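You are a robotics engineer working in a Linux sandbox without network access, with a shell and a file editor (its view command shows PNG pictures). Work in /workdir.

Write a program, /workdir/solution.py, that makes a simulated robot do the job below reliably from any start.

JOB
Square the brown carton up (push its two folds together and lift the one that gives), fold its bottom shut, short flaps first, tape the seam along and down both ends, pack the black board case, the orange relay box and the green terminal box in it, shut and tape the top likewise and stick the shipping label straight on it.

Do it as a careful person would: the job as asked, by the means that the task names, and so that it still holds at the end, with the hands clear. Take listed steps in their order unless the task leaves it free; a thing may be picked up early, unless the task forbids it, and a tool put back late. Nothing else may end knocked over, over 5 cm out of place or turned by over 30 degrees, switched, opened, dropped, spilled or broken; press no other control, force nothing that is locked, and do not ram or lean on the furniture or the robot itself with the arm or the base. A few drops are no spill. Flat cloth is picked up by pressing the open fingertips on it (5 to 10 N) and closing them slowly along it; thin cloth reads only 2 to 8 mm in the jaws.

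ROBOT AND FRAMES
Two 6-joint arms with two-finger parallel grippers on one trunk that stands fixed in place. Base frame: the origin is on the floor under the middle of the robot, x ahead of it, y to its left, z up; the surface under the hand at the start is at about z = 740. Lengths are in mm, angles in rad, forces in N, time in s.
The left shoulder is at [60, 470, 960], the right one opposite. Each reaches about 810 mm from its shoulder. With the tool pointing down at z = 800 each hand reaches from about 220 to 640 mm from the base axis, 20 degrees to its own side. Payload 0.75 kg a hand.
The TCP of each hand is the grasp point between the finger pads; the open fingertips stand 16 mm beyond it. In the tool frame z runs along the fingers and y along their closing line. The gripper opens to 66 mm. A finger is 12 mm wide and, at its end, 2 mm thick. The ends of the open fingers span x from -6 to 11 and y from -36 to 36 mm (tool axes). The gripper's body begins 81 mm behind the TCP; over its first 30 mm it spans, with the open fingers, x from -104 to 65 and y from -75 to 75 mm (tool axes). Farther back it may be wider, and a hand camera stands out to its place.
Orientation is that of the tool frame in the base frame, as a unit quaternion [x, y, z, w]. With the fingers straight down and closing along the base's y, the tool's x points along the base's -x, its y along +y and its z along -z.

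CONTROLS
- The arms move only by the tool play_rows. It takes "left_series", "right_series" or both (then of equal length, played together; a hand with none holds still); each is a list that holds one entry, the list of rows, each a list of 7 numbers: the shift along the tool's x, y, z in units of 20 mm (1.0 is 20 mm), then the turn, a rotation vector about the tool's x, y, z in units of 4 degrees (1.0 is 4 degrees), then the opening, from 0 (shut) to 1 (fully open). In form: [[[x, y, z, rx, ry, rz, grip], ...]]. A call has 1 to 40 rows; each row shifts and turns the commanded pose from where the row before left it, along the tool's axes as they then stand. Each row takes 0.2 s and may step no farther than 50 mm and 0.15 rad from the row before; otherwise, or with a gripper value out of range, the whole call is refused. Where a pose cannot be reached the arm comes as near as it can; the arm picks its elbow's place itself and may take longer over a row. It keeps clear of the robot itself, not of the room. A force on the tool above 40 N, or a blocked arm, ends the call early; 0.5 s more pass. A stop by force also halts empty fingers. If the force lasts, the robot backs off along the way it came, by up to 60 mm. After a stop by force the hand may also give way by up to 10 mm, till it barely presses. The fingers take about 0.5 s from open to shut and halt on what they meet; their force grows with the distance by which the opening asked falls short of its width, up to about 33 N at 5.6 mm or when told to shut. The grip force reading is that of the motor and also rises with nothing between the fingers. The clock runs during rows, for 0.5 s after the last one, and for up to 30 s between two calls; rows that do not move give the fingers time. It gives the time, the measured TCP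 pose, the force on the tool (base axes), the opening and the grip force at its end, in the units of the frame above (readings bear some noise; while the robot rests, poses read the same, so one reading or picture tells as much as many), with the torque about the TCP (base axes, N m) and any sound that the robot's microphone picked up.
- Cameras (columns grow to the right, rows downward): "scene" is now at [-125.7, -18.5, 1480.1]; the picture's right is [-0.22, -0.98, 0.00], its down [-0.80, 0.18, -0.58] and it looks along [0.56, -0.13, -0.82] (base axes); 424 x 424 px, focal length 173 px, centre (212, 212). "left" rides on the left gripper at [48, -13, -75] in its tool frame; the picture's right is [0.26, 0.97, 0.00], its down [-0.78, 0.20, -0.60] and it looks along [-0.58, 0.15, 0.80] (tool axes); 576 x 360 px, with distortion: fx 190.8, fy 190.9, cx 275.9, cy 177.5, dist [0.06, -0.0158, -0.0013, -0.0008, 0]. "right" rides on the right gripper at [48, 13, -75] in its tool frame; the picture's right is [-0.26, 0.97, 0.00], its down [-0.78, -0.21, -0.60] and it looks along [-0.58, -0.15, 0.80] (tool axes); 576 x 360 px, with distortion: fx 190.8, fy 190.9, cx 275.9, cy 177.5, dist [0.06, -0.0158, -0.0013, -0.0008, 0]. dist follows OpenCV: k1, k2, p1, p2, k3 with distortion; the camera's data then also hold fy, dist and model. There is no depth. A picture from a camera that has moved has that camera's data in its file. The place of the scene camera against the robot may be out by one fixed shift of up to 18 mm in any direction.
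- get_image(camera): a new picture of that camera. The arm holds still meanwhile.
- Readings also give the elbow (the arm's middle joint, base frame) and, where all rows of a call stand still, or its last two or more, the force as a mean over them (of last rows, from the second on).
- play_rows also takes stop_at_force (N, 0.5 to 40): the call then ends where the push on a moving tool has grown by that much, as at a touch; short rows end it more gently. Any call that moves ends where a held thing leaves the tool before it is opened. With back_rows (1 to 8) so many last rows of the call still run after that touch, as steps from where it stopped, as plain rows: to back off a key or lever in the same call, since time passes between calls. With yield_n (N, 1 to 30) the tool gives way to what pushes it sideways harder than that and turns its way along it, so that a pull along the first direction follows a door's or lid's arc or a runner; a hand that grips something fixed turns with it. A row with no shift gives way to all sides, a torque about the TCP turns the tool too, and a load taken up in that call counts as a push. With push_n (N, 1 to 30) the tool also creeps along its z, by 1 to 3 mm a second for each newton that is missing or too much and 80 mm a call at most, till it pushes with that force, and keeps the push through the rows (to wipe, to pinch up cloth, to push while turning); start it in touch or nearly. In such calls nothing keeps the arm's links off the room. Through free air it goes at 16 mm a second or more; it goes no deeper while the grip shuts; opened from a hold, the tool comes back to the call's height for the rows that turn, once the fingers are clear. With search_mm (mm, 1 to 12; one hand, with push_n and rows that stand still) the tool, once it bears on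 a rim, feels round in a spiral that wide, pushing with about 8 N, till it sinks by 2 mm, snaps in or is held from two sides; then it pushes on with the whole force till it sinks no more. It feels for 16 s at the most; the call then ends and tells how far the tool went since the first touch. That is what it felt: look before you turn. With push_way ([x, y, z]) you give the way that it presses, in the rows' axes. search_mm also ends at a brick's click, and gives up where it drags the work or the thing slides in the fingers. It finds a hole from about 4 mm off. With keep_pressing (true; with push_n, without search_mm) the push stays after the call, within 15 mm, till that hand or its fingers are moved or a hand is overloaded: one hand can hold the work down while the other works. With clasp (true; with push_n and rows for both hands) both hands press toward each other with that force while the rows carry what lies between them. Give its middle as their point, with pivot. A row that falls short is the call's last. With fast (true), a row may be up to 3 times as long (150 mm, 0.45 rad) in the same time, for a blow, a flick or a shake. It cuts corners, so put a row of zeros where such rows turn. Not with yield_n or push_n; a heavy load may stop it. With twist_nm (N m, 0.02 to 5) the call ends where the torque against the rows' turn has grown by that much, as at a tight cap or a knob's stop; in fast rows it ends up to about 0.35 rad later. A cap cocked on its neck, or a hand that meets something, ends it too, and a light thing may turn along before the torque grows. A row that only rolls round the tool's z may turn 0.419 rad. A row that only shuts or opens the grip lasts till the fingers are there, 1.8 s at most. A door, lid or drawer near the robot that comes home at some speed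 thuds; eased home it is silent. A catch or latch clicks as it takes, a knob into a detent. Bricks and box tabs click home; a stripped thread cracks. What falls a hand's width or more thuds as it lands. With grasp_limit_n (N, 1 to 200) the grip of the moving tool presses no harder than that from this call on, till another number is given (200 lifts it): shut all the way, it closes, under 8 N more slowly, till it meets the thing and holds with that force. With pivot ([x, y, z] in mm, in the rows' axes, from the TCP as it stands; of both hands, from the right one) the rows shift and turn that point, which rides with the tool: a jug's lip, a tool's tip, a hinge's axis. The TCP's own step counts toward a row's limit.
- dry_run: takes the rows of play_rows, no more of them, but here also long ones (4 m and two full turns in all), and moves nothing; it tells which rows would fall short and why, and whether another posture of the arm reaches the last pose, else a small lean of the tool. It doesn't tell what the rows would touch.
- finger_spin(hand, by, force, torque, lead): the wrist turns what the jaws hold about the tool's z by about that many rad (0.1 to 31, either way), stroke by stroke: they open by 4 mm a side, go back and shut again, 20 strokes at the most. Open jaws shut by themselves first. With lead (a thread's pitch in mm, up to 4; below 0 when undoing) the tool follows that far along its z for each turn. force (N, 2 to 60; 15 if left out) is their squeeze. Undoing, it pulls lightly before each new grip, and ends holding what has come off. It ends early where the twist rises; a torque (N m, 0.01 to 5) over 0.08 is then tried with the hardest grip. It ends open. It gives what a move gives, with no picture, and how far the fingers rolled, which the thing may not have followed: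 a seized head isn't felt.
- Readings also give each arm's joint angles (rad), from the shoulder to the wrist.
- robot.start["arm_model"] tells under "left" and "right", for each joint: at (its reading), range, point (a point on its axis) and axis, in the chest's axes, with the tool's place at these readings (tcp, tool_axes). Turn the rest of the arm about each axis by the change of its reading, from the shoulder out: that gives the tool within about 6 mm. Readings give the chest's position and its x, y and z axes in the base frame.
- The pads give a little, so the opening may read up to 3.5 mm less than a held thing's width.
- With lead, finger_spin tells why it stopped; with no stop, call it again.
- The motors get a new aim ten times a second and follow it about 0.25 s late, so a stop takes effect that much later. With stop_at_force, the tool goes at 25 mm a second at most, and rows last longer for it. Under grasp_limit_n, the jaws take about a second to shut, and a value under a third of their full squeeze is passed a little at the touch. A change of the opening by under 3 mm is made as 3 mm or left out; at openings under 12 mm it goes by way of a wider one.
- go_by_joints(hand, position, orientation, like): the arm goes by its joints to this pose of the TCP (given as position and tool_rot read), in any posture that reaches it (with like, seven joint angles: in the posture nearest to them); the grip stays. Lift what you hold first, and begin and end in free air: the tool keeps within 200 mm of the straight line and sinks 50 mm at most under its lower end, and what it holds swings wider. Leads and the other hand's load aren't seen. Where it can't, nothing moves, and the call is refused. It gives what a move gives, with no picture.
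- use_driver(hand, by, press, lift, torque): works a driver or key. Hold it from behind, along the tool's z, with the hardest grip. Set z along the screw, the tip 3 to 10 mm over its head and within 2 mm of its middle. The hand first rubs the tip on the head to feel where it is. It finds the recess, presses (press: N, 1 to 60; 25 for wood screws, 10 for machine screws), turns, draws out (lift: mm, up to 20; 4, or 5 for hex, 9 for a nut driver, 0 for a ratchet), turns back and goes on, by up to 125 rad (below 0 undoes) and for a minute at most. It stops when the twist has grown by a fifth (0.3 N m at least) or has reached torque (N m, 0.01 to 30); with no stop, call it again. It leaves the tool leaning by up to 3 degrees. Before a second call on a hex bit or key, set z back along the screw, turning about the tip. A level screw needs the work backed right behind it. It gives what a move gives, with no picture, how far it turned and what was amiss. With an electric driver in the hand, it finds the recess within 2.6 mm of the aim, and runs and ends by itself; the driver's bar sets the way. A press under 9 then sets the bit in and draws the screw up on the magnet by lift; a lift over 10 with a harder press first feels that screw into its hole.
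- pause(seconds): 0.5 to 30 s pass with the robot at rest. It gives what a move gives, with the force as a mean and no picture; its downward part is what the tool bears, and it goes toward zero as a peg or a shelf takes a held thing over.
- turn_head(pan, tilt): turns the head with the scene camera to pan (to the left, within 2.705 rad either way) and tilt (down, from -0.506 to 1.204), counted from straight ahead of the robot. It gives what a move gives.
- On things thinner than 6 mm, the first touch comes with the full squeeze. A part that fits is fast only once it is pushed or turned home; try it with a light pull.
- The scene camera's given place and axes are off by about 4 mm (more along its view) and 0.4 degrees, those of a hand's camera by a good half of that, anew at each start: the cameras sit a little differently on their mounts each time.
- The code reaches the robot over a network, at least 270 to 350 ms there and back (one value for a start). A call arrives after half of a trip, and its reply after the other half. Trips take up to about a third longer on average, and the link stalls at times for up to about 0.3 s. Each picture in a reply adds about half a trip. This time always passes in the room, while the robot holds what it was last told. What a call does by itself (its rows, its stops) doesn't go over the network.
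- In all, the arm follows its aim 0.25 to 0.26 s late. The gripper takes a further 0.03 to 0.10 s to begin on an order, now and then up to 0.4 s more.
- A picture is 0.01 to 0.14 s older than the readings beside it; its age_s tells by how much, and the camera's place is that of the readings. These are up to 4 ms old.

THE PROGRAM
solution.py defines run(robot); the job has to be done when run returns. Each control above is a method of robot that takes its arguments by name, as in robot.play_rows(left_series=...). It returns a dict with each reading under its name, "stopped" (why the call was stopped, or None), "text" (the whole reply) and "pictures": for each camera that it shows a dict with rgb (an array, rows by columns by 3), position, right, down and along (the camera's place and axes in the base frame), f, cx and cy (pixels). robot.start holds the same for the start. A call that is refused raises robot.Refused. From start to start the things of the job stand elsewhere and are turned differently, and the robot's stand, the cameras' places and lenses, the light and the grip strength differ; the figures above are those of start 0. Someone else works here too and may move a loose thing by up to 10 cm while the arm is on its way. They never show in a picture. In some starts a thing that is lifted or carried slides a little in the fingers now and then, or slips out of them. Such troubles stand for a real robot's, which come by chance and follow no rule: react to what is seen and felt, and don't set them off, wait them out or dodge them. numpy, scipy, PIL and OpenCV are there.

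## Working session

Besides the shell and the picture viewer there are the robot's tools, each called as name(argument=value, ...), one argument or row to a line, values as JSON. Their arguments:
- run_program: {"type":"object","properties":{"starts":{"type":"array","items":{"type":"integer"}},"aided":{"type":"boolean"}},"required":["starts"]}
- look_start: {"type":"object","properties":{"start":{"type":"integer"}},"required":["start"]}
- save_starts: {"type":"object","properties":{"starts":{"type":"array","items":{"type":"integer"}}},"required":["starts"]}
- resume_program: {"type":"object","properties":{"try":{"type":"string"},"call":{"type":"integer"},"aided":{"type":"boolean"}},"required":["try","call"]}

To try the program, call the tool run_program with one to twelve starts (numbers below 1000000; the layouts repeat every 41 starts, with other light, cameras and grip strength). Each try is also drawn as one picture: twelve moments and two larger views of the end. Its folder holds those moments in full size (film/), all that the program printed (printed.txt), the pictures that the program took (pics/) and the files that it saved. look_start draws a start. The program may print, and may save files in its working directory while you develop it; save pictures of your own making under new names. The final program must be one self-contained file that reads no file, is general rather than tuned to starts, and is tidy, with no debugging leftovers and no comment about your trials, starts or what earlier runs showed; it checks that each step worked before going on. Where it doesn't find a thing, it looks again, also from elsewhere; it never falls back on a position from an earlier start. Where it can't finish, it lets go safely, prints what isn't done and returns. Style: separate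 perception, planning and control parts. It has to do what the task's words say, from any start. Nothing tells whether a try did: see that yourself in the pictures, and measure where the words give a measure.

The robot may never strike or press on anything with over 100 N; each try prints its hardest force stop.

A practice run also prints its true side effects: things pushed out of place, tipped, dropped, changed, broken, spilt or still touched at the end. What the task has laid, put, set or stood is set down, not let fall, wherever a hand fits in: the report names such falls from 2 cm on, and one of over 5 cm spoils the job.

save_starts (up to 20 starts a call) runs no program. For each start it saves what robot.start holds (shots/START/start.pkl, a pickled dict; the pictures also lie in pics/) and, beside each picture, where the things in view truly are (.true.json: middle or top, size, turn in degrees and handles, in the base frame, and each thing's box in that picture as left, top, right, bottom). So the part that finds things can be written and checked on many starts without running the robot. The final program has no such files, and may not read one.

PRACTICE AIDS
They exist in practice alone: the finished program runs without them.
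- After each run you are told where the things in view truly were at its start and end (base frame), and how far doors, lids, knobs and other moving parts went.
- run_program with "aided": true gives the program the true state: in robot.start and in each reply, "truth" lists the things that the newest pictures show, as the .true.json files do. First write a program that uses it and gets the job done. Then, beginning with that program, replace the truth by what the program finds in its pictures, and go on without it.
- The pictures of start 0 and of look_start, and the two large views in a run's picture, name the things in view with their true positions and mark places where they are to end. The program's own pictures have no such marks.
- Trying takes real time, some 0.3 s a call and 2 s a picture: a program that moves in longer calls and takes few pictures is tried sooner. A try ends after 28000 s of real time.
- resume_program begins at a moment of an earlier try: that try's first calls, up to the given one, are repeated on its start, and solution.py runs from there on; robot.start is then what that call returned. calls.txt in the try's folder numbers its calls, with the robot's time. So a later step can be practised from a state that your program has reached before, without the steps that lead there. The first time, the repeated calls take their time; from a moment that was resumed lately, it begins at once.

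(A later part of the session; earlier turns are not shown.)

View /workdir/v/a.png

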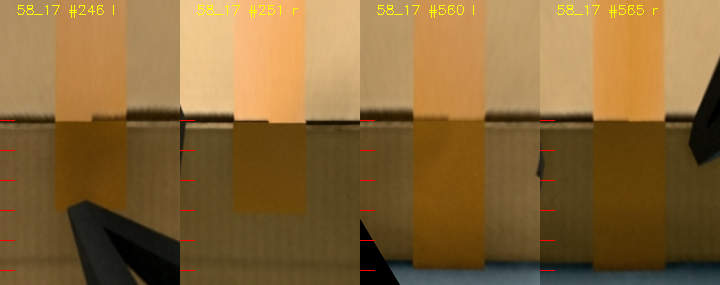

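```bash
cd /workdir && wc -l src/*.py && cat src/job.py
```

```text
    31 src/body.py
    60 src/carton.py
   161 src/control.py
   167 src/dev.py
    88 src/eyes.py
   151 src/geo.py
    68 src/hands.py
    10 src/head.py
   425 src/job.py
   280 src/layout.py
   450 src/moves.py
   224 src/plan.py
   145 src/see.py
    55 src/things.py
   220 src/vision.py
  2535 total
# ---------------------------------------------------------------- control: the job
class Job:
    """The steps of the job. Each looks first, so that it can be tried again from whatever state a failure has left."""

    def __init__(self, robot):
        self.rig, self.world = Rig(robot), World()
        self.eyes, self.hands = Eyes(self.rig, self.world), Hands(self.rig, self.world)
        self.left, self.right = self.rig.arms.values()
        self.layout = None
        self.gun_home = self.gun_rest = None       # where the gun belongs, and where it rests while the job lasts
        self.gun_roll = 0
        self.taken_from = None                     # where the box in a hand came from

    def steps(self):
        return ([("find the carton and learn the arms", self.calibrate), ("find the other things", self.survey),
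                 ("square the carton up", self.square_up), ("stand it bottom up", self.stand_up),
                 ("fold its bottom shut", self.shut), ("tape its bottom", self.tape), ("turn it over", self.turn_over),
                 ("open it wide", self.open_wide)] + [(f"pack the {box.name}", functools.partial(self.pack, box)) for box in BOXES]
                + [("fold its top shut", self.shut), ("tape its top", self.tape), ("put the tape gun back", self.put_gun_back),
                   ("stick the label on", self.stick_label), ("clear the hands", lambda: self.hands.park(*HANDS))])

    def run(self):
        steps = self.steps()
        for index, (_, step) in enumerate(steps):
            try:
                self.persist(step, "right", "left")
            except Trouble:
                return print("Not done:", "; ".join(what for what, _ in steps[index:]))
        print("The carton is packed, taped and labelled.")

    def persist(self, action, *hands, tries=4):
        """Try an action till it works; after each failure these hands let go and withdraw."""
        for left in reversed(range(tries)):
            try:
                return action()
            except Trouble as trouble:
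                print("Trouble:", trouble)
                for way_out, hand in itertools.chain(*(((self.unload, hand), (self.hands.back_off, hand)) for hand in hands),
                                                     ((self.hands.park, hand) for hand in hands)):
                    with contextlib.suppress(Trouble):
                        way_out(hand)
                if not left:
                    raise

    def unload(self, hand):
        """Set down what a hand still holds."""
        shape, grip = self.world.loads.get(hand, (None, None))
        if shape is GUN and self.right.gap > 12:
            self.rig.move(right=(self.right.target.shifted(60 * Z), GUN_WEIGHT), pace=8)
            self.lay_gun_down()
        elif shape in BOXES and self.rig.arms[hand].holds(shape.size[1]):
            self.rig.move(**{hand: self.rig.arms[hand].target.shifted(50 * Z)}, pace=10)
            self.set_box_down(hand, shape, self.taken_from)

    # ---- looking for things
    def find(self, name, spot, hands):
        """Look till spot(view) has found it: with the scene camera, again with these hands out of the way, then with theirs."""
        if spot(self.rig.look("scene")):
            return
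        self.hands.park(*hands)
        if spot(self.rig.look("scene")):
            return
        for hand in hands:
            for aside in (0, 250, 450):
                middle = vec(450, -100 - SENSE[hand] * aside, BENCH)
                if (self.hands.point_camera(hand, middle + lattice((-130, 130, 2), (-130, 130, 2), (0, 0, 1)), middle + vec(-60, 0, 330))
                        and spot(self.rig.look(hand))):
                    return
            self.hands.park(hand)
        raise Trouble(f"the {name} is not to be seen")

    def idle(self):
        """The hands that neither hold nor press anything."""
        return [hand for hand, arm in self.rig.arms.items()
                if not (hand in self.world.loads or arm.push.any() or arm.gap > arm.opening + 1)]

    def find_thing(self, shape):
        self.find(shape.name, lambda view: self.eyes.thing(view, shape), self.idle())
        return self.world.places[shape]

    def find_carton(self, *guesses, give=5.0):
        guesses = guesses or [self.world.carton]
        self.world.carton = guesses[0]
        self.find("carton", lambda view: self.eyes.carton(view, guesses, give), self.idle())
        return self.world.carton

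    def find_lying(self, likeliest):
        return self.find_carton(likeliest, *(likeliest.but(angle=angle) for angle in (30, 2, 60, 80, 15, 45, 100)), give=8)

    def find_flaps(self):
        """Find the standing carton, whose upper flaps may have sprung back from any stage of their folding."""
        sprung = (0, 0, 0, 45), (0, 45, 15, 45), (25, 88, 15, 88), (48, 88, 15, 88), (48, 88, 48, 88)
        return self.find_carton(self.world.carton, *(self.world.carton.but(upper=upper) for upper in sprung))

    def aim(self, planner, look):
        """Go to where a plan begins and look again, till what it is for is seen where the plan has it. Gives the plan."""
        plan = planner()
        for _ in range(4):
            self.hands.approach(plan)
            look()
            plan = planner()
            if all((vec(*self.rig.arms[hand].target.gap(course(plan, hand)[0][0])) < (20, 12)).all() for hand in HANDS if hand in plan[0]):
                return plan
        raise Trouble("a thing does not stay in its place")

    def aim_at(self, shape, hand, planner):
        return self.aim(lambda: planner(self.world.places[shape]), lambda: self.eyes.closely(shape, hand) or self.find_thing(shape))

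    def aim_at_carton(self, planner):
        return self.aim(lambda: planner(self.world.carton), self.find_carton)

    def calibrate(self):
        self.hands.park(*HANDS)
        self.find("flat carton", self.eyes.flat_carton, HANDS)
        views = self.eyes.views(["scene"], Carton)
        for hand in HANDS:
            for q in calibration_postures(hand, self.world.carton, self.hands.obstacles(hand)):
                self.hands.travel(hand, q, margin=50, rest=1)
                views += self.eyes.views([hand], Carton)
            self.hands.park(hand)
        self.eyes.calibrate(views)

    def survey(self):
        self.find_carton()
        for shape in THINGS:
            self.find_thing(shape)
        self.hands.park(*HANDS)
        self.eyes.bench()
        self.layout = Layout(self.world)

    # ---- small things
    def pick_box(self, hand, box, grip):
        """Take a box with that grip, or the same from its other end if it has been turned."""
        first = self.world.places[box]

        def planner(pose):
            self.taken_from = pose @ Pose(R=rot(Z, 180 * int(pose.R[:, 0] @ first.R[:, 0] < 0)))
            if grasp_merit(hand, self.taken_from @ grip, self.world.blocks(box)) < -0.5:
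                raise Trouble(f"the {box.name} is out of the {hand} hand's reach")
            return plan_picking(hand, box, self.taken_from, grip)

        self.hands.perform(self.aim_at(box, hand, planner))
        self.world.loads[hand] = box, grip
        del self.world.places[box]

    def set_box_down(self, hand, box, goal):
        self.hands.run(plan_placing(hand, box, goal, self.world.loads[hand][1]))
        del self.world.loads[hand]
        self.world.places[box] = goal

    def nudge(self, box):
        pose, (plan, goal) = self.world.places[box], self.layout.choose_nudge(box)
        self.hands.approach(plan)
        if self.find_thing(box).gap(pose)[0] < 10:
            self.hands.perform(plan[1:])
            self.world.places[box] = goal
        self.hands.park(*self.idle())

    def move_box(self, box, choose_move, good):
        """Move a box, from hand to hand if need be, till its place is good."""
        for _ in range(6):
            pose = self.find_thing(box)
            if good(pose):
                return
            if not pick_merit(box, pose, self.world.blocks(box) + self.layout.fixed):
                self.nudge(box)
                continue
            move = choose_move()
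            if move is None:
                break
            hand, grip, goal = move
            self.pick_box(hand, box, grip)
            self.set_box_down(hand, box, goal)
            self.hands.park(hand)
        raise Trouble(f"there is no good place for the {box.name}")

    def make_room(self, cloud):
        """Move the gun and the boxes out of a cloud of points."""
        if room_for(GUN, self.find_thing(GUN), cloud) < 12:
            self.slide_gun(self.layout.choose_gun_rest(self.world.places[GUN], np.vstack([cloud, self.layout.taken])))
        for box in sorted((box for box in BOXES if box in self.world.places), key=lambda box: -self.world.places[box].p[1]):
            self.persist(lambda: self.move_box(box, lambda: self.layout.choose_parking(box, cloud),
                                               lambda pose: room_for(box, pose, cloud) > 10), *HANDS, tries=3)

    def grasp_gun(self, planner):
        """The plan for a move of the gun, with the hand at its beginning."""
        plan = self.aim_at(GUN, "right", planner)
        self.gun_home = self.gun_home or self.world.places[GUN]
        return plan

    def slide_gun(self, goal):
        for _ in range(3):
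            mm, degrees = self.find_thing(GUN).gap(goal)
            if mm < 15 and degrees < 6:
                return
            self.hands.perform(self.grasp_gun(lambda gun: plan_gun_sliding(gun, goal)))
            self.world.places[GUN] = goal
            self.hands.park("right")
        raise Trouble("the tape gun does not slide to its place")

    def take_gun(self):
        self.slide_gun(self.layout.choose_gun_rest(self.find_thing(GUN), self.layout.taken))
        self.gun_roll, _ = choose_gun_roll(self.world.places[GUN], self.world.carton)
        plan = self.grasp_gun(lambda gun: plan_gun_grasp(gun, self.gun_roll) + plan_gun_lifting(gun, self.world.carton))
        self.hands.perform(plan[:-2])
        self.gun_rest = self.world.places.pop(GUN)
        self.world.loads["right"] = GUN, GUN_GRIP
        self.hands.perform(plan[-2:])

    def lay_gun_down(self):
        grip = self.world.loads["right"][1]
        self.hands.perform(plan_gun_return(self.world.carton, grip, self.gun_rest))
        self.hands.perform(plan_gun_laying(self.gun_rest, self.eyes.gun_grip(), self.gun_roll))
        del self.world.loads["right"]
        self.world.places[GUN] = self.gun_rest

    def put_gun_back(self):
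        self.slide_gun(self.gun_home)

    # ---- the carton
    def drag(self):
        """Drag the flat carton to where it can be squared."""
        for _ in range(8):
            flat = self.find_carton()
            if self.layout.suits(flat):
                return self.make_room(squaring_sweep(flat, self.layout.work))
            plan, goal = self.layout.choose_drag(flat)
            self.make_room(low(sweep(plan), shifting_sweep(flat, flat.place, goal.place)))
            self.hands.approach(plan)
            if self.find_carton().pose.gap(flat.pose)[0] < 15:
                self.hands.perform(plan[1:])
                self.world.carton = goal
            self.hands.park(*HANDS)
        raise Trouble("the flat carton does not come to its place")

    def square_up(self):
        def planner(carton):
            if carton.angle < 10 and not self.layout.suits(carton):
                raise Trouble("the flat carton has been moved")
            return Squaring(carton).plan()

        if self.find_lying(self.world.carton).angle < 10:
            self.drag()
        if self.world.carton.angle < 76:
            self.aim_at_carton(planner)
            self.hands.perform(Squaring(self.world.carton).feeling())
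            self.push_folds(Squaring(self.world.carton, self.right.pose.p[2] - self.right.target.p[2]))
            self.hands.park("left")
            self.find_lying(squared(self.world.carton))
        if abs(self.world.carton.angle - 90) > 14:
            raise Trouble(f"the carton's corner stands at {self.world.carton.angle:.0f} degrees")

    def push_folds(self, squaring):
        def excess():
            """How much farther apart than planned the hands are."""
            return self.left.pose.gap(self.right.pose)[0] - self.left.target.gap(self.right.target)[0]

        self.hands.perform(squaring.gripping())
        before = excess()
        if before < -20:
            raise Trouble("a fingertip has missed its fold")
        self.hands.perform(squaring.opening())
        if not -20 < excess() - before < 7:
            self.hands.perform(squaring.lifting((squaring.first,)))
            raise Trouble("the carton does not give")
        self.hands.perform(squaring.finishing())

    def stand_up(self):
        carton = self.world.carton
        standing = carton.but(place=self.layout.work, stance=BOTTOM_UP)
        if self.find_carton(carton, standing).stance == LYING:
            self.hands.perform(self.aim_at_carton(lambda lying: plan_standing(lying, standing)))
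            if self.find_carton(standing, carton).stance == LYING:
                raise Trouble("the carton still lies")

    def bring_carton(self, place, *pinch):
        """Bring the standing carton to a place by its back flap; it is left held with that pinch."""
        taken = pinch
        for _ in range(7):
            carton = self.find_carton()
            goal = carton.but(place=place)
            if not self.right.holds(BOARD):
                taken = choose_pinch(carton, goal, pinch)
                self.hands.perform(self.aim_at_carton(lambda carton: plan_pinching(carton, *taken)))
            elif (vec(*carton.pose.gap(goal.pose)) > (12, 4)).any():
                self.hands.perform(plan_shifting(carton, self.right.target, goal))
                self.world.carton = goal
            elif taken != pinch:
                self.hands.back_off("right")
            else:
                return carton
        raise Trouble("the carton does not come to its place")

    def shut(self):
        """Fold the upper flaps in, the short ones first; the left hand is left pressing the long ones down."""
        def folded(**flaps):
            upper = dict(zip(("front", "right", "back", "left"), self.world.carton.upper)) | flaps
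            return self.find_carton(self.world.carton.but(angle=90, upper=tuple(upper.values())), give=2)

        if min(self.find_flaps().upper) > 35:
            return self.hold_shut()
        pinch = (25, 52, 1) if self.world.carton.stance == BOTTOM_UP else (20, 45, -1)
        self.hands.run(plan_left_flap(self.bring_carton(self.layout.work, *pinch)))
        self.hands.back_off("right", 50)
        self.hands.run(plan_right_flap(folded(left=92, back=0), self.left.target))
        self.hands.run(plan_front_flap(folded(right=90, back=38), self.left.target))
        self.hands.run(plan_back_flap(folded(front=90, back=15)))
        self.hands.back_off("right", 90)
        folded(back=90)
        self.check_pressing()

    def hold_shut(self):
        self.hands.perform(self.aim_at_carton(plan_holding))
        self.check_pressing()

    def check_pressing(self):
        if abs(self.left.pose.p[2] - self.left.target.p[2]) > 15:
            raise Trouble("the flaps do not lie flat")

    def tape(self):
        if not self.left.push.any():
            self.find_flaps()
            self.hold_shut()
        self.persist(self.take_gun, "right", tries=3)
        for way, legs in tape_strokes(self.find_carton(self.world.carton.but(upper=SHUT_FLAPS), give=2)):
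            if way:
                self.roll([way])
            else:
                self.hands.back_off("left", 75)
                self.hands.run(plan_steadying(self.find_carton(give=2), BACK))
            if legs:
                self.lay_tape(legs, look=bool(way))
        self.hands.back_off("left", 75)
        self.lay_gun_down()
        self.check_tape()

    def roll(self, legs):
        self.hands.perform(plan_rolling(self.world.carton, self.world.loads["right"][1], legs))

    def lay_tape(self, legs, look):
        """Make a stroke with the gun, and again if the tape is not heard to come off the roll."""
        for _ in range(3):
            if look:
                self.eyes.gun_grip()
                self.find_carton(give=2)
                self.roll([legs[0][:1]])
                self.rig.settle("right")
            self.rig.heard = ""
            self.roll(legs)
            if "rip" in self.rig.heard:
                return
            self.roll([legs[0][:1]])
        raise Trouble("the tape does not take")

    def check_tape(self):
        carton = self.find_carton(give=2)
        seam, *ends = tape_spots(carton)
        shares = {"seam": self.eyes.share("scene", seam, "tape", Carton)}
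        for hand, spots in zip(HANDS, ends):
            if self.hands.point_camera(hand, spots, carton.top @ vec(240 * SENSE[hand], 0, 40)):
                shares[hand + " end"] = self.eyes.share(hand, spots, "tape", Carton)
        for where, share in shares.items():
            if share < 0.5:
                raise Trouble(f"there is no tape on the {where}")

    def turn_over(self):
        carton = self.world.carton
        if carton.stance == BOTTOM_UP and self.find_carton(carton, turned_over(carton)).stance == BOTTOM_UP:
            self.make_room(turning_sweep(self.world.carton))
            self.hands.perform(self.aim_at_carton(lambda carton: plan_turning(carton, turned_over(carton))))
            if self.find_carton(turned_over(self.world.carton), self.world.carton).stance == BOTTOM_UP:
                raise Trouble("the carton has not turned over")

    def open_wide(self):
        """Bend the front flap out, and bring the carton to where the right hand can reach into it."""
        self.hands.park("left")
        carton = self.world.carton
        if self.find_carton(carton, carton.but(upper=(-32, 0, 0, 0))).upper[FRONT] > -20:
            self.hands.run(plan_splaying(self.bring_carton(self.layout.work, -30, 25, -1)))
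            self.world.carton = self.world.carton.but(upper=(-32, 0, 0, 0))
            self.hands.park("left")
        if self.bring_carton(self.layout.pack, -30, 25, -1).upper[FRONT] > -15:
            raise Trouble("the front flap does not stay out")
        self.hands.back_off("right")

    def pack(self, box):
        def packing(pose):
            return choose_packing_grip(box, pose, self.world.blocks(box) + self.layout.fixed)

        if self.find_carton().pose.gap(self.world.carton.but(place=self.layout.pack).pose)[0] > 30:
            self.open_wide()
        self.move_box(box, lambda: self.layout.choose_handing(box), lambda pose: packing(pose)[1] > 3)
        grip = packing(self.world.places[box])[0]
        self.pick_box("right", box, grip)
        self.hands.perform(self.aim_at_carton(lambda carton: plan_packing(carton, box, grip)))
        del self.world.loads["right"]
        lid = in_carton(self.world.carton, box, grip, SLOTS[box][0], 0, 0) @ (box.size * lattice((-0.3, 0.3, 5), (-0.2, 0.2, 3), (1, 1, 1)))
        if self.hands.point_camera("right", lid, self.world.carton.top @ (190 * Z)) and self.eyes.share("right", lid, "print") < 0.3:
            self.hands.park("right")
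            if self.eyes.thing(self.rig.look("scene"), box):
                raise Trouble(f"the {box.name} is not in the carton")

    def stick_label(self):
        carton, feeder = self.find_carton(), self.find_thing(FEEDER)
        turn, _ = choose_label_turn(feeder, carton, carton.blocks())
        plan = self.aim(lambda: plan_label_taking(self.world.places[FEEDER], turn) + plan_label_laying(label_goal(carton), turn),
                        lambda: self.find_thing(FEEDER))
        self.hands.perform(plan[:len(plan_label_taking(feeder, turn))])
        self.eyes.share("left", self.left.pose @ label_grip(15, turn).inv() @ lattice((-25, 25, 5), (-25, 25, 5), (0, 0, 1)), "print")
        goal = label_goal(self.find_carton())
        plan = plan_label_laying(goal, turn)
        self.hands.approach(plan, ["right"])
        self.hands.perform(plan)
        self.hands.run(plan_steadying(self.world.carton, FRONT))
        self.hands.perform(plan_label_pressing(goal))
        self.hands.back_off("left")
        spots = goal @ lattice((-57, 57, 5), (-38, 38, 5), (0, 0, 1))
        if self.hands.point_camera("right", spots, goal @ (190 * Z)):
            self.eyes.share("right", spots, "print", Carton)
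        self.hands.park(*HANDS)
        self.eyes.share("scene", spots, "print", Carton)


def run(robot):
    Job(robot).run()
```

```bash
cd /workdir && cat src/moves.py
```

```text
# ---------------------------------------------------------------- planning: the moves of each step
# A plan is a list of stages, each the arguments of one Rig.move. A first stage is reached through free air.
NO_PUSH = np.zeros(3)
LEVEL = vec(1, 1, 0)
GUN_WEIGHT = 5.5 * Z
SLOTS = dict(zip(BOXES, ((-66, -22), (66, 22), (0, 0))))     # where along the carton a box goes, and the hand's lean there


def leaning(toward, degrees):
    """The tool's z when the hand leans that far from upright, toward a side."""
    return -np.cos(np.radians(degrees)) * Z - np.sin(np.radians(degrees)) * toward


def slanting(*leans):
    """The tool's z when the hand leans toward several sides at once, each a side and degrees."""
    return unit(-Z - sum(np.tan(np.radians(degrees)) * toward for toward, degrees in leans))


def fingertips(point, R, pressing=NO_PUSH):
    """The tool pose with the axes R whose fingertips, pressing that way, touch the point."""
    return Pose(point - R @ (vec(2, 0, 16) + vec(6, 2, 0) * np.tanh(4 * pressing @ R)), R)


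def against(waypoints, down, share=1.0):
    """The pushes with which the other hand keeps the carton in place against those of the waypoints."""
    return [-share * LEVEL * push - down * Z for _, push in waypoints]


def plan_dragging(hand, spot, start, end):
    """A hand presses on a spot of the flat carton and draws it along."""
    first, last = (resting(*place) @ spot for place in (start, end))
    home = LEVEL * (SHOULDER[hand] - (first + last) / 2)
    R = axes(leaning(unit(home), np.interp(np.linalg.norm(home), (420, 620), (15, 42))), x=SENSE[hand] * np.cross(home, Z))
    way = [fingertips(resting(*place) @ spot, R, -Z) for place in np.linspace(start, end, 5)]
    return [{hand: (way[0].shifted(70 * Z), 0)}, {hand: [way[0].shifted(14 * Z), way[0], -8 * Z], "pace": 8},
            {hand: way[1:], "pace": 10}, {hand: [NO_PUSH, way[-1].shifted(70 * Z)], "pace": 12}]


def together(plans):
    return [functools.reduce(dict.__or__, stages) for stages in zip(*plans)]


def squared(carton):
    """What squaring makes of a lying carton."""
    return carton.but(place=place_of(resting(*carton.place) @ Pose(np.interp(carton.angle, (15, 75), (40, 0)) * X)), angle=88)


class Squaring:
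    """The parts of squaring a lying carton. It only gives if its folds are pushed together at the height of their creases.

    floor is how much higher than thought the right hand has felt the bench to be."""

    def __init__(self, carton, floor=0.0):
        self.first, self.base, self.floor = carton.angle, resting(*carton.place), floor
        self.along, self.across = self.base.R[:, :2].T

    def fold(self, angle, side):
        shift = np.ptp(np.interp((self.first, angle), (15, 75), (0, 40)))
        return self.base @ (vec(shift + side * LENGTH / 2, 0, BOARD) + (side > 0) * WIDTH * rot(Y, -angle)[:, 0])

    def stop(self, angle, away=0, up=0):
        """The shut left hand on the bench at the left fold."""
        R = axes(leaning(-self.along, 38), x=-self.across)
        return fingertips(self.fold(angle, -1) - (2 + away) * self.along + (up - 2) * Z, R)

    def fork(self, angle, away=0, up=0, lean=30, finger=1):
        """The open right hand with its right fingertip (1) or its left one (-1) at the right fold."""
        R = axes(leaning(self.along, lean), x=-self.across)
        tip = self.fold(angle, 1) + away * self.along + (up + self.floor - 1) * Z
        return fingertips(tip, R).shifted(-finger * np.sign(self.along @ R[:, 1]) * OPEN / 2 * R[:, 1])

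    def feeling(self):
        """Both hands come down beside the folds; those of a flat carton are low enough for both to feel the bench."""
        first, flat = self.first, self.first < 6
        down = (BENCH + 2 - self.fold(first, 1)[2]) * flat
        return [dict(left=(self.stop(first, 13, 70), 0), right=(self.fork(first, 22, 70), OPEN)),
                dict(left=self.stop(first, 10, 12), right=self.fork(first, 13, down + 12), pace=12, settle=1.5),
                dict(left=(self.stop(first, 8), -4 * Z), right=(self.fork(first, 13, down), -6 * Z * flat), pace=4, rest=1)]

    def gripping(self):
        return [dict(right=(self.fork(self.first, 8), NO_PUSH), pace=4, settle=0.8),
                dict(left=(self.stop(self.first), -2 * Z), right=self.fork(self.first), pace=4)] + self.lifting((self.first,))

    def lifting(self, *stretches):
        def stage(angles):
            forces = np.interp(angles, (8, 15, 25, 35, 45, 60), (20, 16, 12, 8, 6, 5))
            downs = np.interp(angles, (8, 15, 60, 88), (-2, 0, 0, 4))
            return dict(left=[(self.stop(a), force * self.along + min(down, 0) * Z) for a, force, down in zip(angles, forces, downs)],
                        right=[(self.fork(a), force * unit(self.fold(a, -1) - self.fold(a, 1)) - max(down, 0) * Z)
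                               for a, force, down in zip(angles, forces, downs)], pace=10)

        return [stage([angle for angle in angles if angle >= self.first]) for angles in stretches if max(angles) >= self.first]

    def opening(self):
        return self.lifting((8,), (15,), (22, 30))

    def finishing(self):
        """Up to square; then the right hand presses on top, the left one leaves, and the carton is bent over and let back."""
        def pressing(angle, down, up=0):
            return self.fork(angle, -64, BOARD + 1 + up, -8, -1), -down * (Z + np.interp(angle, (88, 100), (0.2, 0)) * self.along)

        return self.lifting((35, 45, 60), (75, 88)) + [
            dict(right=[(self.fork(88, lean=3), -4.5 * self.along - 12 * Z), pressing(88, 22)], pace=10),
            dict(left=[(self.stop(88, 10, 3), NO_PUSH), self.stop(88, 50, 8)], right=[pressing(91, 22), pressing(100, 20)], pace=8),
            dict(left=self.stop(88, 130, 200)),
            dict(right=[pressing(*point) for point in ((110, 13), (120, 10), (130, 10), (137, 20))], pace=8, rest=3),
            dict(right=[pressing(*point) for point in ((135, 6), (120, 4), (105, 1, 3), (90, 0, 12))], pace=8),
            dict(right=self.fork(88, -40, 60, 10, -1))]

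    def plan(self):
        return self.feeling() + self.gripping() + self.opening() + self.finishing()


def plan_pinching(carton, along, lean, camera):
    """The right hand takes the back flap by its faces, with its camera above (1) or below (-1)."""
    flap = carton.flap(BACK, carton.upper[BACK])
    z = flap.R @ vec(-np.sin(np.radians(lean)), -np.cos(np.radians(lean)), 0)
    tool = Pose(flap @ vec(along, FLAP - 17, 0) - 16 * z, axes(z, x=camera * flap.R[:, 1]))
    return [dict(right=(tool.shifted(30 * flap.R[:, 1]).backed(20), 30)), dict(right=tool, pace=8, settle=1.5),
            dict(right=0, rest=3, holds=BOARD)]


def standing_poses(carton, goal, shares, lift):
    """The carton's poses on its way from lying to standing on its open top flaps."""
    poses = [carton.pose.toward(goal.pose, share) for share in shares]
    for pose, tilt in zip(poses, np.radians(90 * np.array(shares))):
        pose.p[2] = BENCH + lift + BOTTOM_UP * np.sin(tilt) + (WIDTH / 2 + BOARD) * np.cos(tilt)
    return poses


def plan_standing(carton, goal):
    pinching = plan_pinching(carton, 25, 52, 1)
    grip = carton.pose.inv() @ pinching[1]["right"]

    def stage(shares, lift, pace):
        return dict(right=[pose @ grip for pose in standing_poses(carton, goal, shares, lift)], pace=pace)

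    return pinching + [stage([0], 20, 6), stage(np.linspace(0.1, 0.5, 5), 20, 12), stage(np.linspace(0.6, 1, 5), 20, 12),
                       stage([1], 3, 4) | dict(holds=BOARD)]


def plan_shifting(carton, tool, goal):
    """The right hand, at tool on the back flap, takes the standing carton to the goal."""
    end = goal.pose @ carton.pose.inv() @ tool
    lift = 15 * Z * (carton.stance == BOTTOM_UP)
    return [dict(right=[(tool.shifted(lift), NO_PUSH), end.shifted(lift), end], pace=8, turn=2, holds=BOARD)]


def on_flap(carton, side, fold, out, along, R, share=0.8, outside=1):
    """Fingertips on an upper flap, `out` from its crease, and the push that bends the crease that far."""
    flap = carton.flap(side, fold)
    pressing = outside * flap.R[:, 2]
    moment = share * (350 if side in (LEFT, RIGHT) else 520) * np.clip(outside * fold / 12, 0, 1)
    return fingertips(flap @ vec(along, out, -outside * BOARD / 2), R, pressing), moment / out * pressing


def from_end(carton, side, lean):
    outward = -carton.wall(side).R[:, 2]
    return axes(leaning(outward, lean), x=outward)


SHORT_FOLDS = (((0, 62, 1), (12, 62, 1), (30, 62, 1)), ((45, 60, 0.8), (60, 58, 0.8)), ((80, 52, 0.7), (97, 49, 0.6)))


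def plan_left_flap(carton):
    """While the right hand holds the back flap, the left one straddles it, folds the left flap in and takes the hold over.

    A push farther from the back wall would shear the carton and jam the flap."""
    carton = carton.but(place=place_of(carton.pose @ Pose((1.5 + WIDTH / 2 * np.cos(np.radians(carton.angle))) * X)), angle=90)

    def at(fold, out, share):
        return on_flap(carton, LEFT, fold, out, (WIDTH + BOARD) / 2, from_end(carton, LEFT, 48), share)

    ways = [[at(*fold) for fold in folds] for folds in SHORT_FOLDS]
    return ([dict(left=(at(-22, 62, 0)[0], 32))] + [dict(left=way, right=against(way, 4), pace=8) for way in ways]
            + [dict(left=0, rest=2, holds=BOARD), dict(right=(30, NO_PUSH), rest=1)])


def leaned_flap(carton, tool, fold):
    """Where a tool that pinches the upright back flap is when that has been folded so far."""
    return carton.flap(BACK, fold) @ carton.flap(BACK, 0).inv() @ tool


def plan_right_flap(carton, holder):
    """The right hand folds the right flap in; the left one, at holder, leans the back flap over both short ones."""
    def at(fold, out, share):
        return on_flap(carton, RIGHT, fold, out, np.interp(fold, (20, 70), (-15, 10)), from_end(carton, RIGHT, 45), share)

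    ways = [[at(*fold) for fold in folds] for folds in SHORT_FOLDS]
    return ([dict(right=(at(-22, 62, 0)[0], 0))] + [dict(right=way, left=against(way, 7), pace=8) for way in ways]
            + [dict(left=[(leaned_flap(carton, holder, fold), -7 * Z) for fold in (10, 20, 30, 38)], turn=3),
               dict(right=(ways[-1][-1][0].backed(90), NO_PUSH), pace=12)])


def plan_front_flap(carton, holder):
    """The right hand folds the front flap down and keeps it there; the left one makes way, then lets go of the back flap."""
    outward, rightward = -carton.wall(FRONT).R[:, 2], carton.pose.R[:, 0]

    def stage(*folds):
        way = []
        for fold, out, lean, share in folds:
            z = slanting((outward, lean), (rightward, 40))
            way.append(on_flap(carton, FRONT, fold, out, -35, axes(z, y=np.cross(z, rightward)), share))
        return dict(right=way, left=against(way, 7), pace=8)

    ready, upright = stage((-20, 62, 25, 0))["right"][0][0], [leaned_flap(carton, holder, fold) for fold in (-10, -20, -32)]
    return [dict(right=(ready.shifted(min(carton.upper[FRONT], 0) * (0.2 * Z - 1.3 * outward)), 0)), dict(right=ready, pace=8),
            stage((0, 62, 25, 1), (12, 62, 25, 1), (30, 62, 25, 1), (42, 60, 22, 0.8)), dict(left=upright, turn=3),
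            stage((60, 58, 18, 0.8), (75, 55, 12, 0.8), (90, 52, 8, 0.8)),
            dict(right=-15 * Z, left=NO_PUSH), dict(left=34, rest=1), dict(left=upright[-1].backed(80), pace=12)]


def astride_seam(carton, fold):
    """The open left hand with one fingertip on the back flap; when that is down, the other is on the front flap."""
    flap, out = carton.flap(BACK, fold), np.interp(fold, (20, 45, 70, 90), (60, 55, 48, 42.6))
    R = from_end(carton, LEFT, 45)
    return (Pose(flap @ vec(-55, out, -BOARD / 2) - 34 * carton.pose.R[:, 1] - R @ vec(8, 0, 16), R),
            416 / out * np.clip((fold - 15) / 25, 0, 1) * flap.R[:, 2])


def plan_back_flap(carton):
    """The left hand folds the back flap down and holds both long flaps."""
    ready = astride_seam(carton, 5)[0]
    ways = [[astride_seam(carton, fold) for fold in folds] for folds in ((20, 35, 50), (65, 80, 90))]
    return ([dict(left=(ready.shifted(40 * Z), OPEN)), dict(left=ready, pace=10, settle=1.5)]
            + [dict(left=way, right=against(way, 15, 0.5), pace=8) for way in ways] + [dict(left=-22 * Z, right=-5 * Z)])


def plan_holding(carton):
    """The left hand presses both long flaps down, which have been folded before."""
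    tool = astride_seam(carton, 90)[0]
    return [dict(left=(tool.shifted(85 * Z), OPEN)), dict(left=(tool.shifted(25 * Z), -12 * Z), pace=6),
            dict(left=(tool, -22 * Z), pace=6)]


def plan_steadying(carton, side):
    """The shut left hand presses on the shut carton, at its back beside the tape gun's way or at its front beside the label."""
    spot, heading, lean, roll, force = ((-70, 52), -36, 58, -68, 24) if side == BACK else ((-95, -45), 0, 45, 0, 12)
    R = axes(leaning(carton.pose.R @ rot(Z, heading) @ -X, lean), x=-Z) @ rot(Z, roll)
    tool = fingertips(carton.top @ vec(*spot, 0), R, -Z)
    return [dict(left=(tool.shifted(30 * Z), 0)), dict(left=tool, pace=6), dict(left=-force * Z)]


def gun_rolled(gun, roll, lift=0):
    """The gun rolled up on the edge of its side plate."""
    return gun.turned(rot(gun.R[:, 0], roll), gun @ vec(141, -62, 0)).shifted(lift * Z)


def plan_gun_grasp(gun, roll, grip=GUN_GRIP):
    tool = gun @ grip
    tool = tool.turned(rot(gun.R[:, 0], roll), tool.p).shifted(0.3 * max(roll - 6, 0) * Z)
    return [dict(right=(tool.backed(70), 42)), dict(right=tool.backed(8), pace=10, settle=1.5), dict(right=tool, pace=5),
            dict(right=0, rest=3, holds=22)]


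def plan_gun_sliding(gun, goal):
    grasp = plan_gun_grasp(gun, 0, GUN_GRIP @ Pose(R=rot(Z, 180)))
    end = goal @ gun.inv() @ grasp[2]["right"]
    return grasp + [dict(right=(end, 2 * Z), pace=8, turn=2, holds=22), dict(right=(42, NO_PUSH), rest=2),
                    dict(right=end.backed(70), pace=12)]


def gun_over(roller, way, pitch):
    """The gun on edge with its roller at that point, going that way; its nose points back (0), down (90) or ahead (180)."""
    nose = leaning(way, 90 - pitch)
    R = np.column_stack([nose, np.cross(np.cross(Z, way), nose), np.cross(Z, way)])
    return Pose(roller - R @ ROLLER, R)


def roller_at(carton, grip, s, z, pitch, push=(0, 0), lead=0):
    """The waypoint for the roller s along the seam, leftward, and z above it; lead makes up for the grip's give."""
    way = -carton.pose.R[:, 0]
    tool = gun_over(carton.top.p + s * way + z * Z, way, pitch) @ grip
    return tool.turned(rot(np.cross(Z, way), -lead), tool.p), GUN_WEIGHT + push[0] * way + push[1] * Z


def gun_carrying(gun, carton, grip):
    """The waypoints between the gun's place and the carton's right end; the gun stays on edge, where it pivots least."""
    lifted = gun_rolled(gun, 60, 20) @ grip
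    return [(lifted, GUN_WEIGHT), lifted.turned(rot(Z, -10), lifted.p).shifted(10 * Z),
            gun_over(vec(540, -600, BENCH + 100), rot(Z, 140) @ X, 25) @ grip, roller_at(carton, grip, -220, 10, 100)]


def plan_gun_lifting(gun, carton):
    return [dict(right=[(gun_rolled(gun, roll) @ GUN_GRIP, 3 * Z) for roll in (20, 30, 45, 60)], turn=4),
            dict(right=gun_carrying(gun, carton, GUN_GRIP) + [roller_at(carton, GUN_GRIP, -150, 60, 95)], holds=22)]


def plan_gun_return(carton, grip, gun):
    """From above the carton to just over the gun's place."""
    return [dict(right=[roller_at(carton, grip, -150, 70, 95)] + gun_carrying(gun, carton, grip)[::-1], holds=22)]


def plan_gun_laying(gun, grip, roll):
    tool = gun @ grip
    tool = tool.turned(rot(gun.R[:, 0], roll), tool.p).shifted(0.7 * roll * Z)
    return [dict(right=(gun_rolled(gun, 60, 20) @ grip, GUN_WEIGHT), pace=10), dict(right=(gun_rolled(gun, 60) @ grip, 3 * Z), pace=5),
            dict(right=[gun_rolled(gun, angle) @ grip for angle in (45, 30, 20)] + [(tool, NO_PUSH)], turn=4),
            dict(right=42, rest=2), dict(right=tool.backed(70), pace=12)]


def plan_rolling(carton, grip, legs):
    """Take the roller through some lists of points, while the left hand holds the carton down and against it."""
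    ways = [[roller_at(carton, grip, *point) for point in leg] for leg in legs]
    return [dict(right=way, left=against(way, 23), pace=6, turn=3, holds=22) for way in ways]


def tape_strokes(carton):
    """The roller's strokes, each as its way there through the air and its legs; the last way takes it off over the blade.

    The fingers can hold the gun only on its way down an end. So one strip goes from the top down the right end,
    and the other overlaps it along the whole seam and goes down the left end."""
    depth = 62 if carton.stance == BOTTOM_UP else 52

    def down(way, pitch):
        first, *rest = [(124 * way, -z, pitch, (-8 * way, -drag), -2 * way) for z, drag in ((11, 2.4), (17, 3.4), (35, 3.4), (depth, 3.4))]
        return [[(138 * way, -9, pitch), (127 * way, -9, pitch), first], rest[:2], rest[2:]]

    def along(start, end, pitch, lead):
        way = np.sign(end - start)
        return [[(start, 22, pitch), (start, 13, pitch, (0, -3), lead / 2), (start, 10, pitch, (0, -11), lead)],
                *([(s, 10, 84 + 20 * way, (3 * way, -11))] for s in (start + 14 * way, end))]

    return [([(-50, 40, 76), (-50, 22, 76)], along(-50, -100, 76, 0)),
            ([(-102, 20, 68), (-125, 20, 100), (-136, 5, 130), (-138, -9, 142)], down(-1, 142)),
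            ([(-136, 7 - depth, 142), (-136, 5, 125), (-128, 24, 110), (-104, 22, 98)], along(-104, 5, 98, -2)),
            ([], along(5, 100, 98, -2)[-1:]),
            ([(102, 20, 100), (125, 20, 70), (136, 5, 40), (138, -9, 28)], down(1, 28)),
            ([(135, 4 - depth, 40), (190, 2 - depth, 70), (240, 12 - depth, 88), (200, 50, 80), (100, 70, 85)], [])]


def turning_pose(carton, goal, share, lift):
    """The carton on its way over: the axes that it has when upright."""
    tilt, flip = np.radians(180 * share), Pose(R=rot(X, 180))
    pose = (carton.pose @ flip).toward(goal.pose @ flip, min(1, 2.5 * share)) @ Pose(R=rot(X, 180 * share))
    pose.p[2] = BENCH + lift + (BOTTOM_UP if share < 0.5 else UPRIGHT) * abs(np.cos(tilt)) + (WIDTH / 2 + BOARD) * np.sin(tilt)
    return pose


def plan_turning(carton, goal):
    """Clasp the carton by its ends, lift it and turn it over."""
    def stage(shares, lift, push=10, gap=0, opening=OPEN, **manner):
        for hand in HANDS:
            manner[hand] = []
            for share in shares:
                hold = turning_pose(carton, goal, share, lift) @ Pose(12 * Z, rot(X, 20 * (hand == "left")))
                inward, tilt = -SENSE[hand] * hold.R[:, 0], np.radians(14 * (2 * share - 1))
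                R = axes(np.cos(tilt) * inward - np.sin(tilt) * hold.R[:, 2], x=-hold.R[:, 2])
                manner[hand].append((fingertips(hold.p - (LENGTH / 2 + BOARD + gap) * inward, R, inward), opening, push * inward))
        return manner

    return ([stage([0], 25, 0, 30), stage([0], 0, 0, 15, settle=1.5), stage([0], 0, 0, pace=6), stage([0], 0), stage([0], 15, pace=6)]
            + [stage(shares, 15, pace=10, turn=3) for shares in np.linspace(0.05, 1, 20).reshape(4, 5)]
            + [stage([1], 1, pace=4), stage([1], 1, 0), stage([1], 25, 0, 30, pace=8), stage([1], 90, 0, 40)])


def plan_splaying(carton):
    """While the right hand holds the back flap, the left one bends the front flap out, which makes room for packing."""
    inward = carton.wall(FRONT).R[:, 2]
    R = axes(slanting((inward, 5), (-carton.pose.R[:, 0], 46)), x=-inward)

    def way(*folds):
        return [on_flap(carton, FRONT, fold, 62, 45, R, share, -1) for fold, share in folds]

    ready = way((0, 0))[0][0].shifted(18 * inward)
    ways = [way((0, 1), (-12, 1), (-24, 1)), way((-36, 1), (-48, 1)), way((-60, 1)), way((-50, 0.4), (-35, 0), (-15, 0))]
    return ([dict(left=(ready.shifted(40 * Z), 0)), dict(left=ready, pace=10)]
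            + [dict(left=points, right=against(points, 6), pace=6) for points in ways]
            + [dict(left=ways[-1][-1][0].shifted(50 * Z), right=NO_PUSH)])


def box_grip(end, lean, camera, offset, height=10):
    """The tool's pose on a box: leaning toward an end, its camera on that side (1) or the other, offset away from that end."""
    return fingertips(vec(-end * offset, 0, height), axes(leaning(end * X, lean), x=camera * end * X))


def packing_grip(box, end):
    return box_grip(end, 22, 1, box.size[0] / 2 - 16, 12)


def plan_picking(hand, box, pose, grip):
    tool = pose @ grip
    return [{hand: (tool.shifted(65 * Z), OPEN)}, {hand: tool.shifted(28 * Z), "pace": 10, "settle": 1.5}, {hand: tool, "pace": 6},
            {hand: 0, "rest": 2, "holds": box.size[1]}, {hand: (tool.shifted(50 * Z), 1.5 * Z), "pace": 10, "holds": box.size[1]}]


def plan_placing(hand, box, pose, grip):
    tool = pose @ grip
    return [{hand: tool.shifted(50 * Z)}, {hand: tool.shifted(12 * Z), "pace": 10, "settle": 1.5, "holds": box.size[1]},
            {hand: tool, "pace": 4}, {hand: (OPEN, NO_PUSH), "rest": 2}, {hand: tool.shifted(65 * Z)}]


def in_carton(carton, box, grip, x, lean, lift):
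    """The pose of a box that lies across the carton, x along it and rolled by lean, with the fingers near the front wall."""
    pose = Pose((0, box.size[0] / 2 - 63, 0), rot(Z, 90 * np.sign(grip.R[0, 0])))
    pose = pose.turned(rot(Y, -lean), pose @ grip @ vec(2, 0, 16))
    lowest = points_on(placed(pose, box.hull))[:, 2].min()
    return carton.pose @ pose.shifted(vec(x, 0, lift - lowest + SUNK + BOARD / 2 - HEIGHT / 2))


def plan_packing(carton, box, grip):
    (x, lean), width = SLOTS[box], box.size[1]
    above, inside, *down = (in_carton(carton, box, grip, share * x, tilt * lean, lift) @ grip
                            for share, tilt, lift in ((0, 0, 190), (0, 0, 45), (0.5, 0.8, 25), (1, 1, 10), (1, 1, 2)))
    return [dict(right=(above, 1.5 * Z)), dict(right=inside, pace=10, holds=width), dict(right=down[:2], pace=6, turn=3),
            dict(right=down[2], pace=4), dict(right=(width + 12, NO_PUSH), rest=3), dict(right=down[2].backed(28), pace=6),
            dict(right=[inside, above], pace=12)]


def label_grip(pitch, turn):
    """The tool's pose on the label's end, fingers above and below; the hand comes from turn degrees to the left."""
    R = rot(Y, pitch) @ rot(Z, -turn) @ axes(X, x=Y)
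    return fingertips(vec(14 - LABEL.size[0] / 2, 0, 0), R)


def plan_label_taking(feeder, turn):
    label = feeder @ LABEL_ON_FEEDER
    tool, out = label @ label_grip(15, turn), -label.R[:, 0]
    return [dict(left=(tool.backed(45), 24)), dict(left=tool.backed(20), pace=8, settle=1.5), dict(left=tool, pace=6),
            dict(left=0, rest=3), dict(left=tool.shifted(40 * out + 12 * Z), pace=5),
            dict(left=[tool.shifted(70 * out + 55 * Z), tool.shifted(70 * out + 110 * Z)], pace=8)]


def label_goal(carton):
    return carton.top @ Pose(30 * Y)


def over_label(label, s, z, opening, force=0):
    """The right hand's fingertips z above the laid label and s along it."""
    return fingertips(label @ vec(s, 0, z), axes(leaning(label.R[:, 0], 35), x=label.R[:, 0])), opening, -force * Z


def plan_label_laying(label, turn):
    """The left hand lays the label from its drooping end on; the right one holds it while the left one slips out."""
    def held(s, z, pitch):
        return (label @ label_grip(pitch, turn)).shifted(label.R @ vec(s, 0, z))

    return ([dict(left=held(14, 75, 15), right=over_label(label, 105, 55, 50))]
            + [dict(left=held(*point), pace=5) for point in ((13, 48, 15), (7, 30, 18), (2, 15, 21), (0, 3, 23))]
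            + [dict(right=[over_label(label, 40, 20, 50), over_label(label, 40, 0, 50), over_label(label, 40, 0, 50, 6)], pace=6),
               dict(right=[over_label(label, 40, 8, 50), over_label(label, 5, 12, 50), over_label(label, 5, 0, 50, 6)], pace=6),
               dict(left=(held(0, 9, 23), 12), rest=2), dict(left=held(0, 11, 23).shifted(-35 * label.R[:, 0]), pace=4),
               dict(left=held(-80, 60, 23)), dict(right=over_label(label, 5, 25, 50))])


def plan_label_pressing(label):
    """The right hand draws its fingertips over the whole label."""
    return [dict(right=[over_label(label, -52, 12, opening), over_label(label, -52, 0, opening, 6),
                        over_label(label, 52, 0, opening, 6), over_label(label, 52, 12, opening)], pace=8)
            for opening in (64, 36, 10)] + [dict(right=over_label(label, 80, 70, OPEN))]
```

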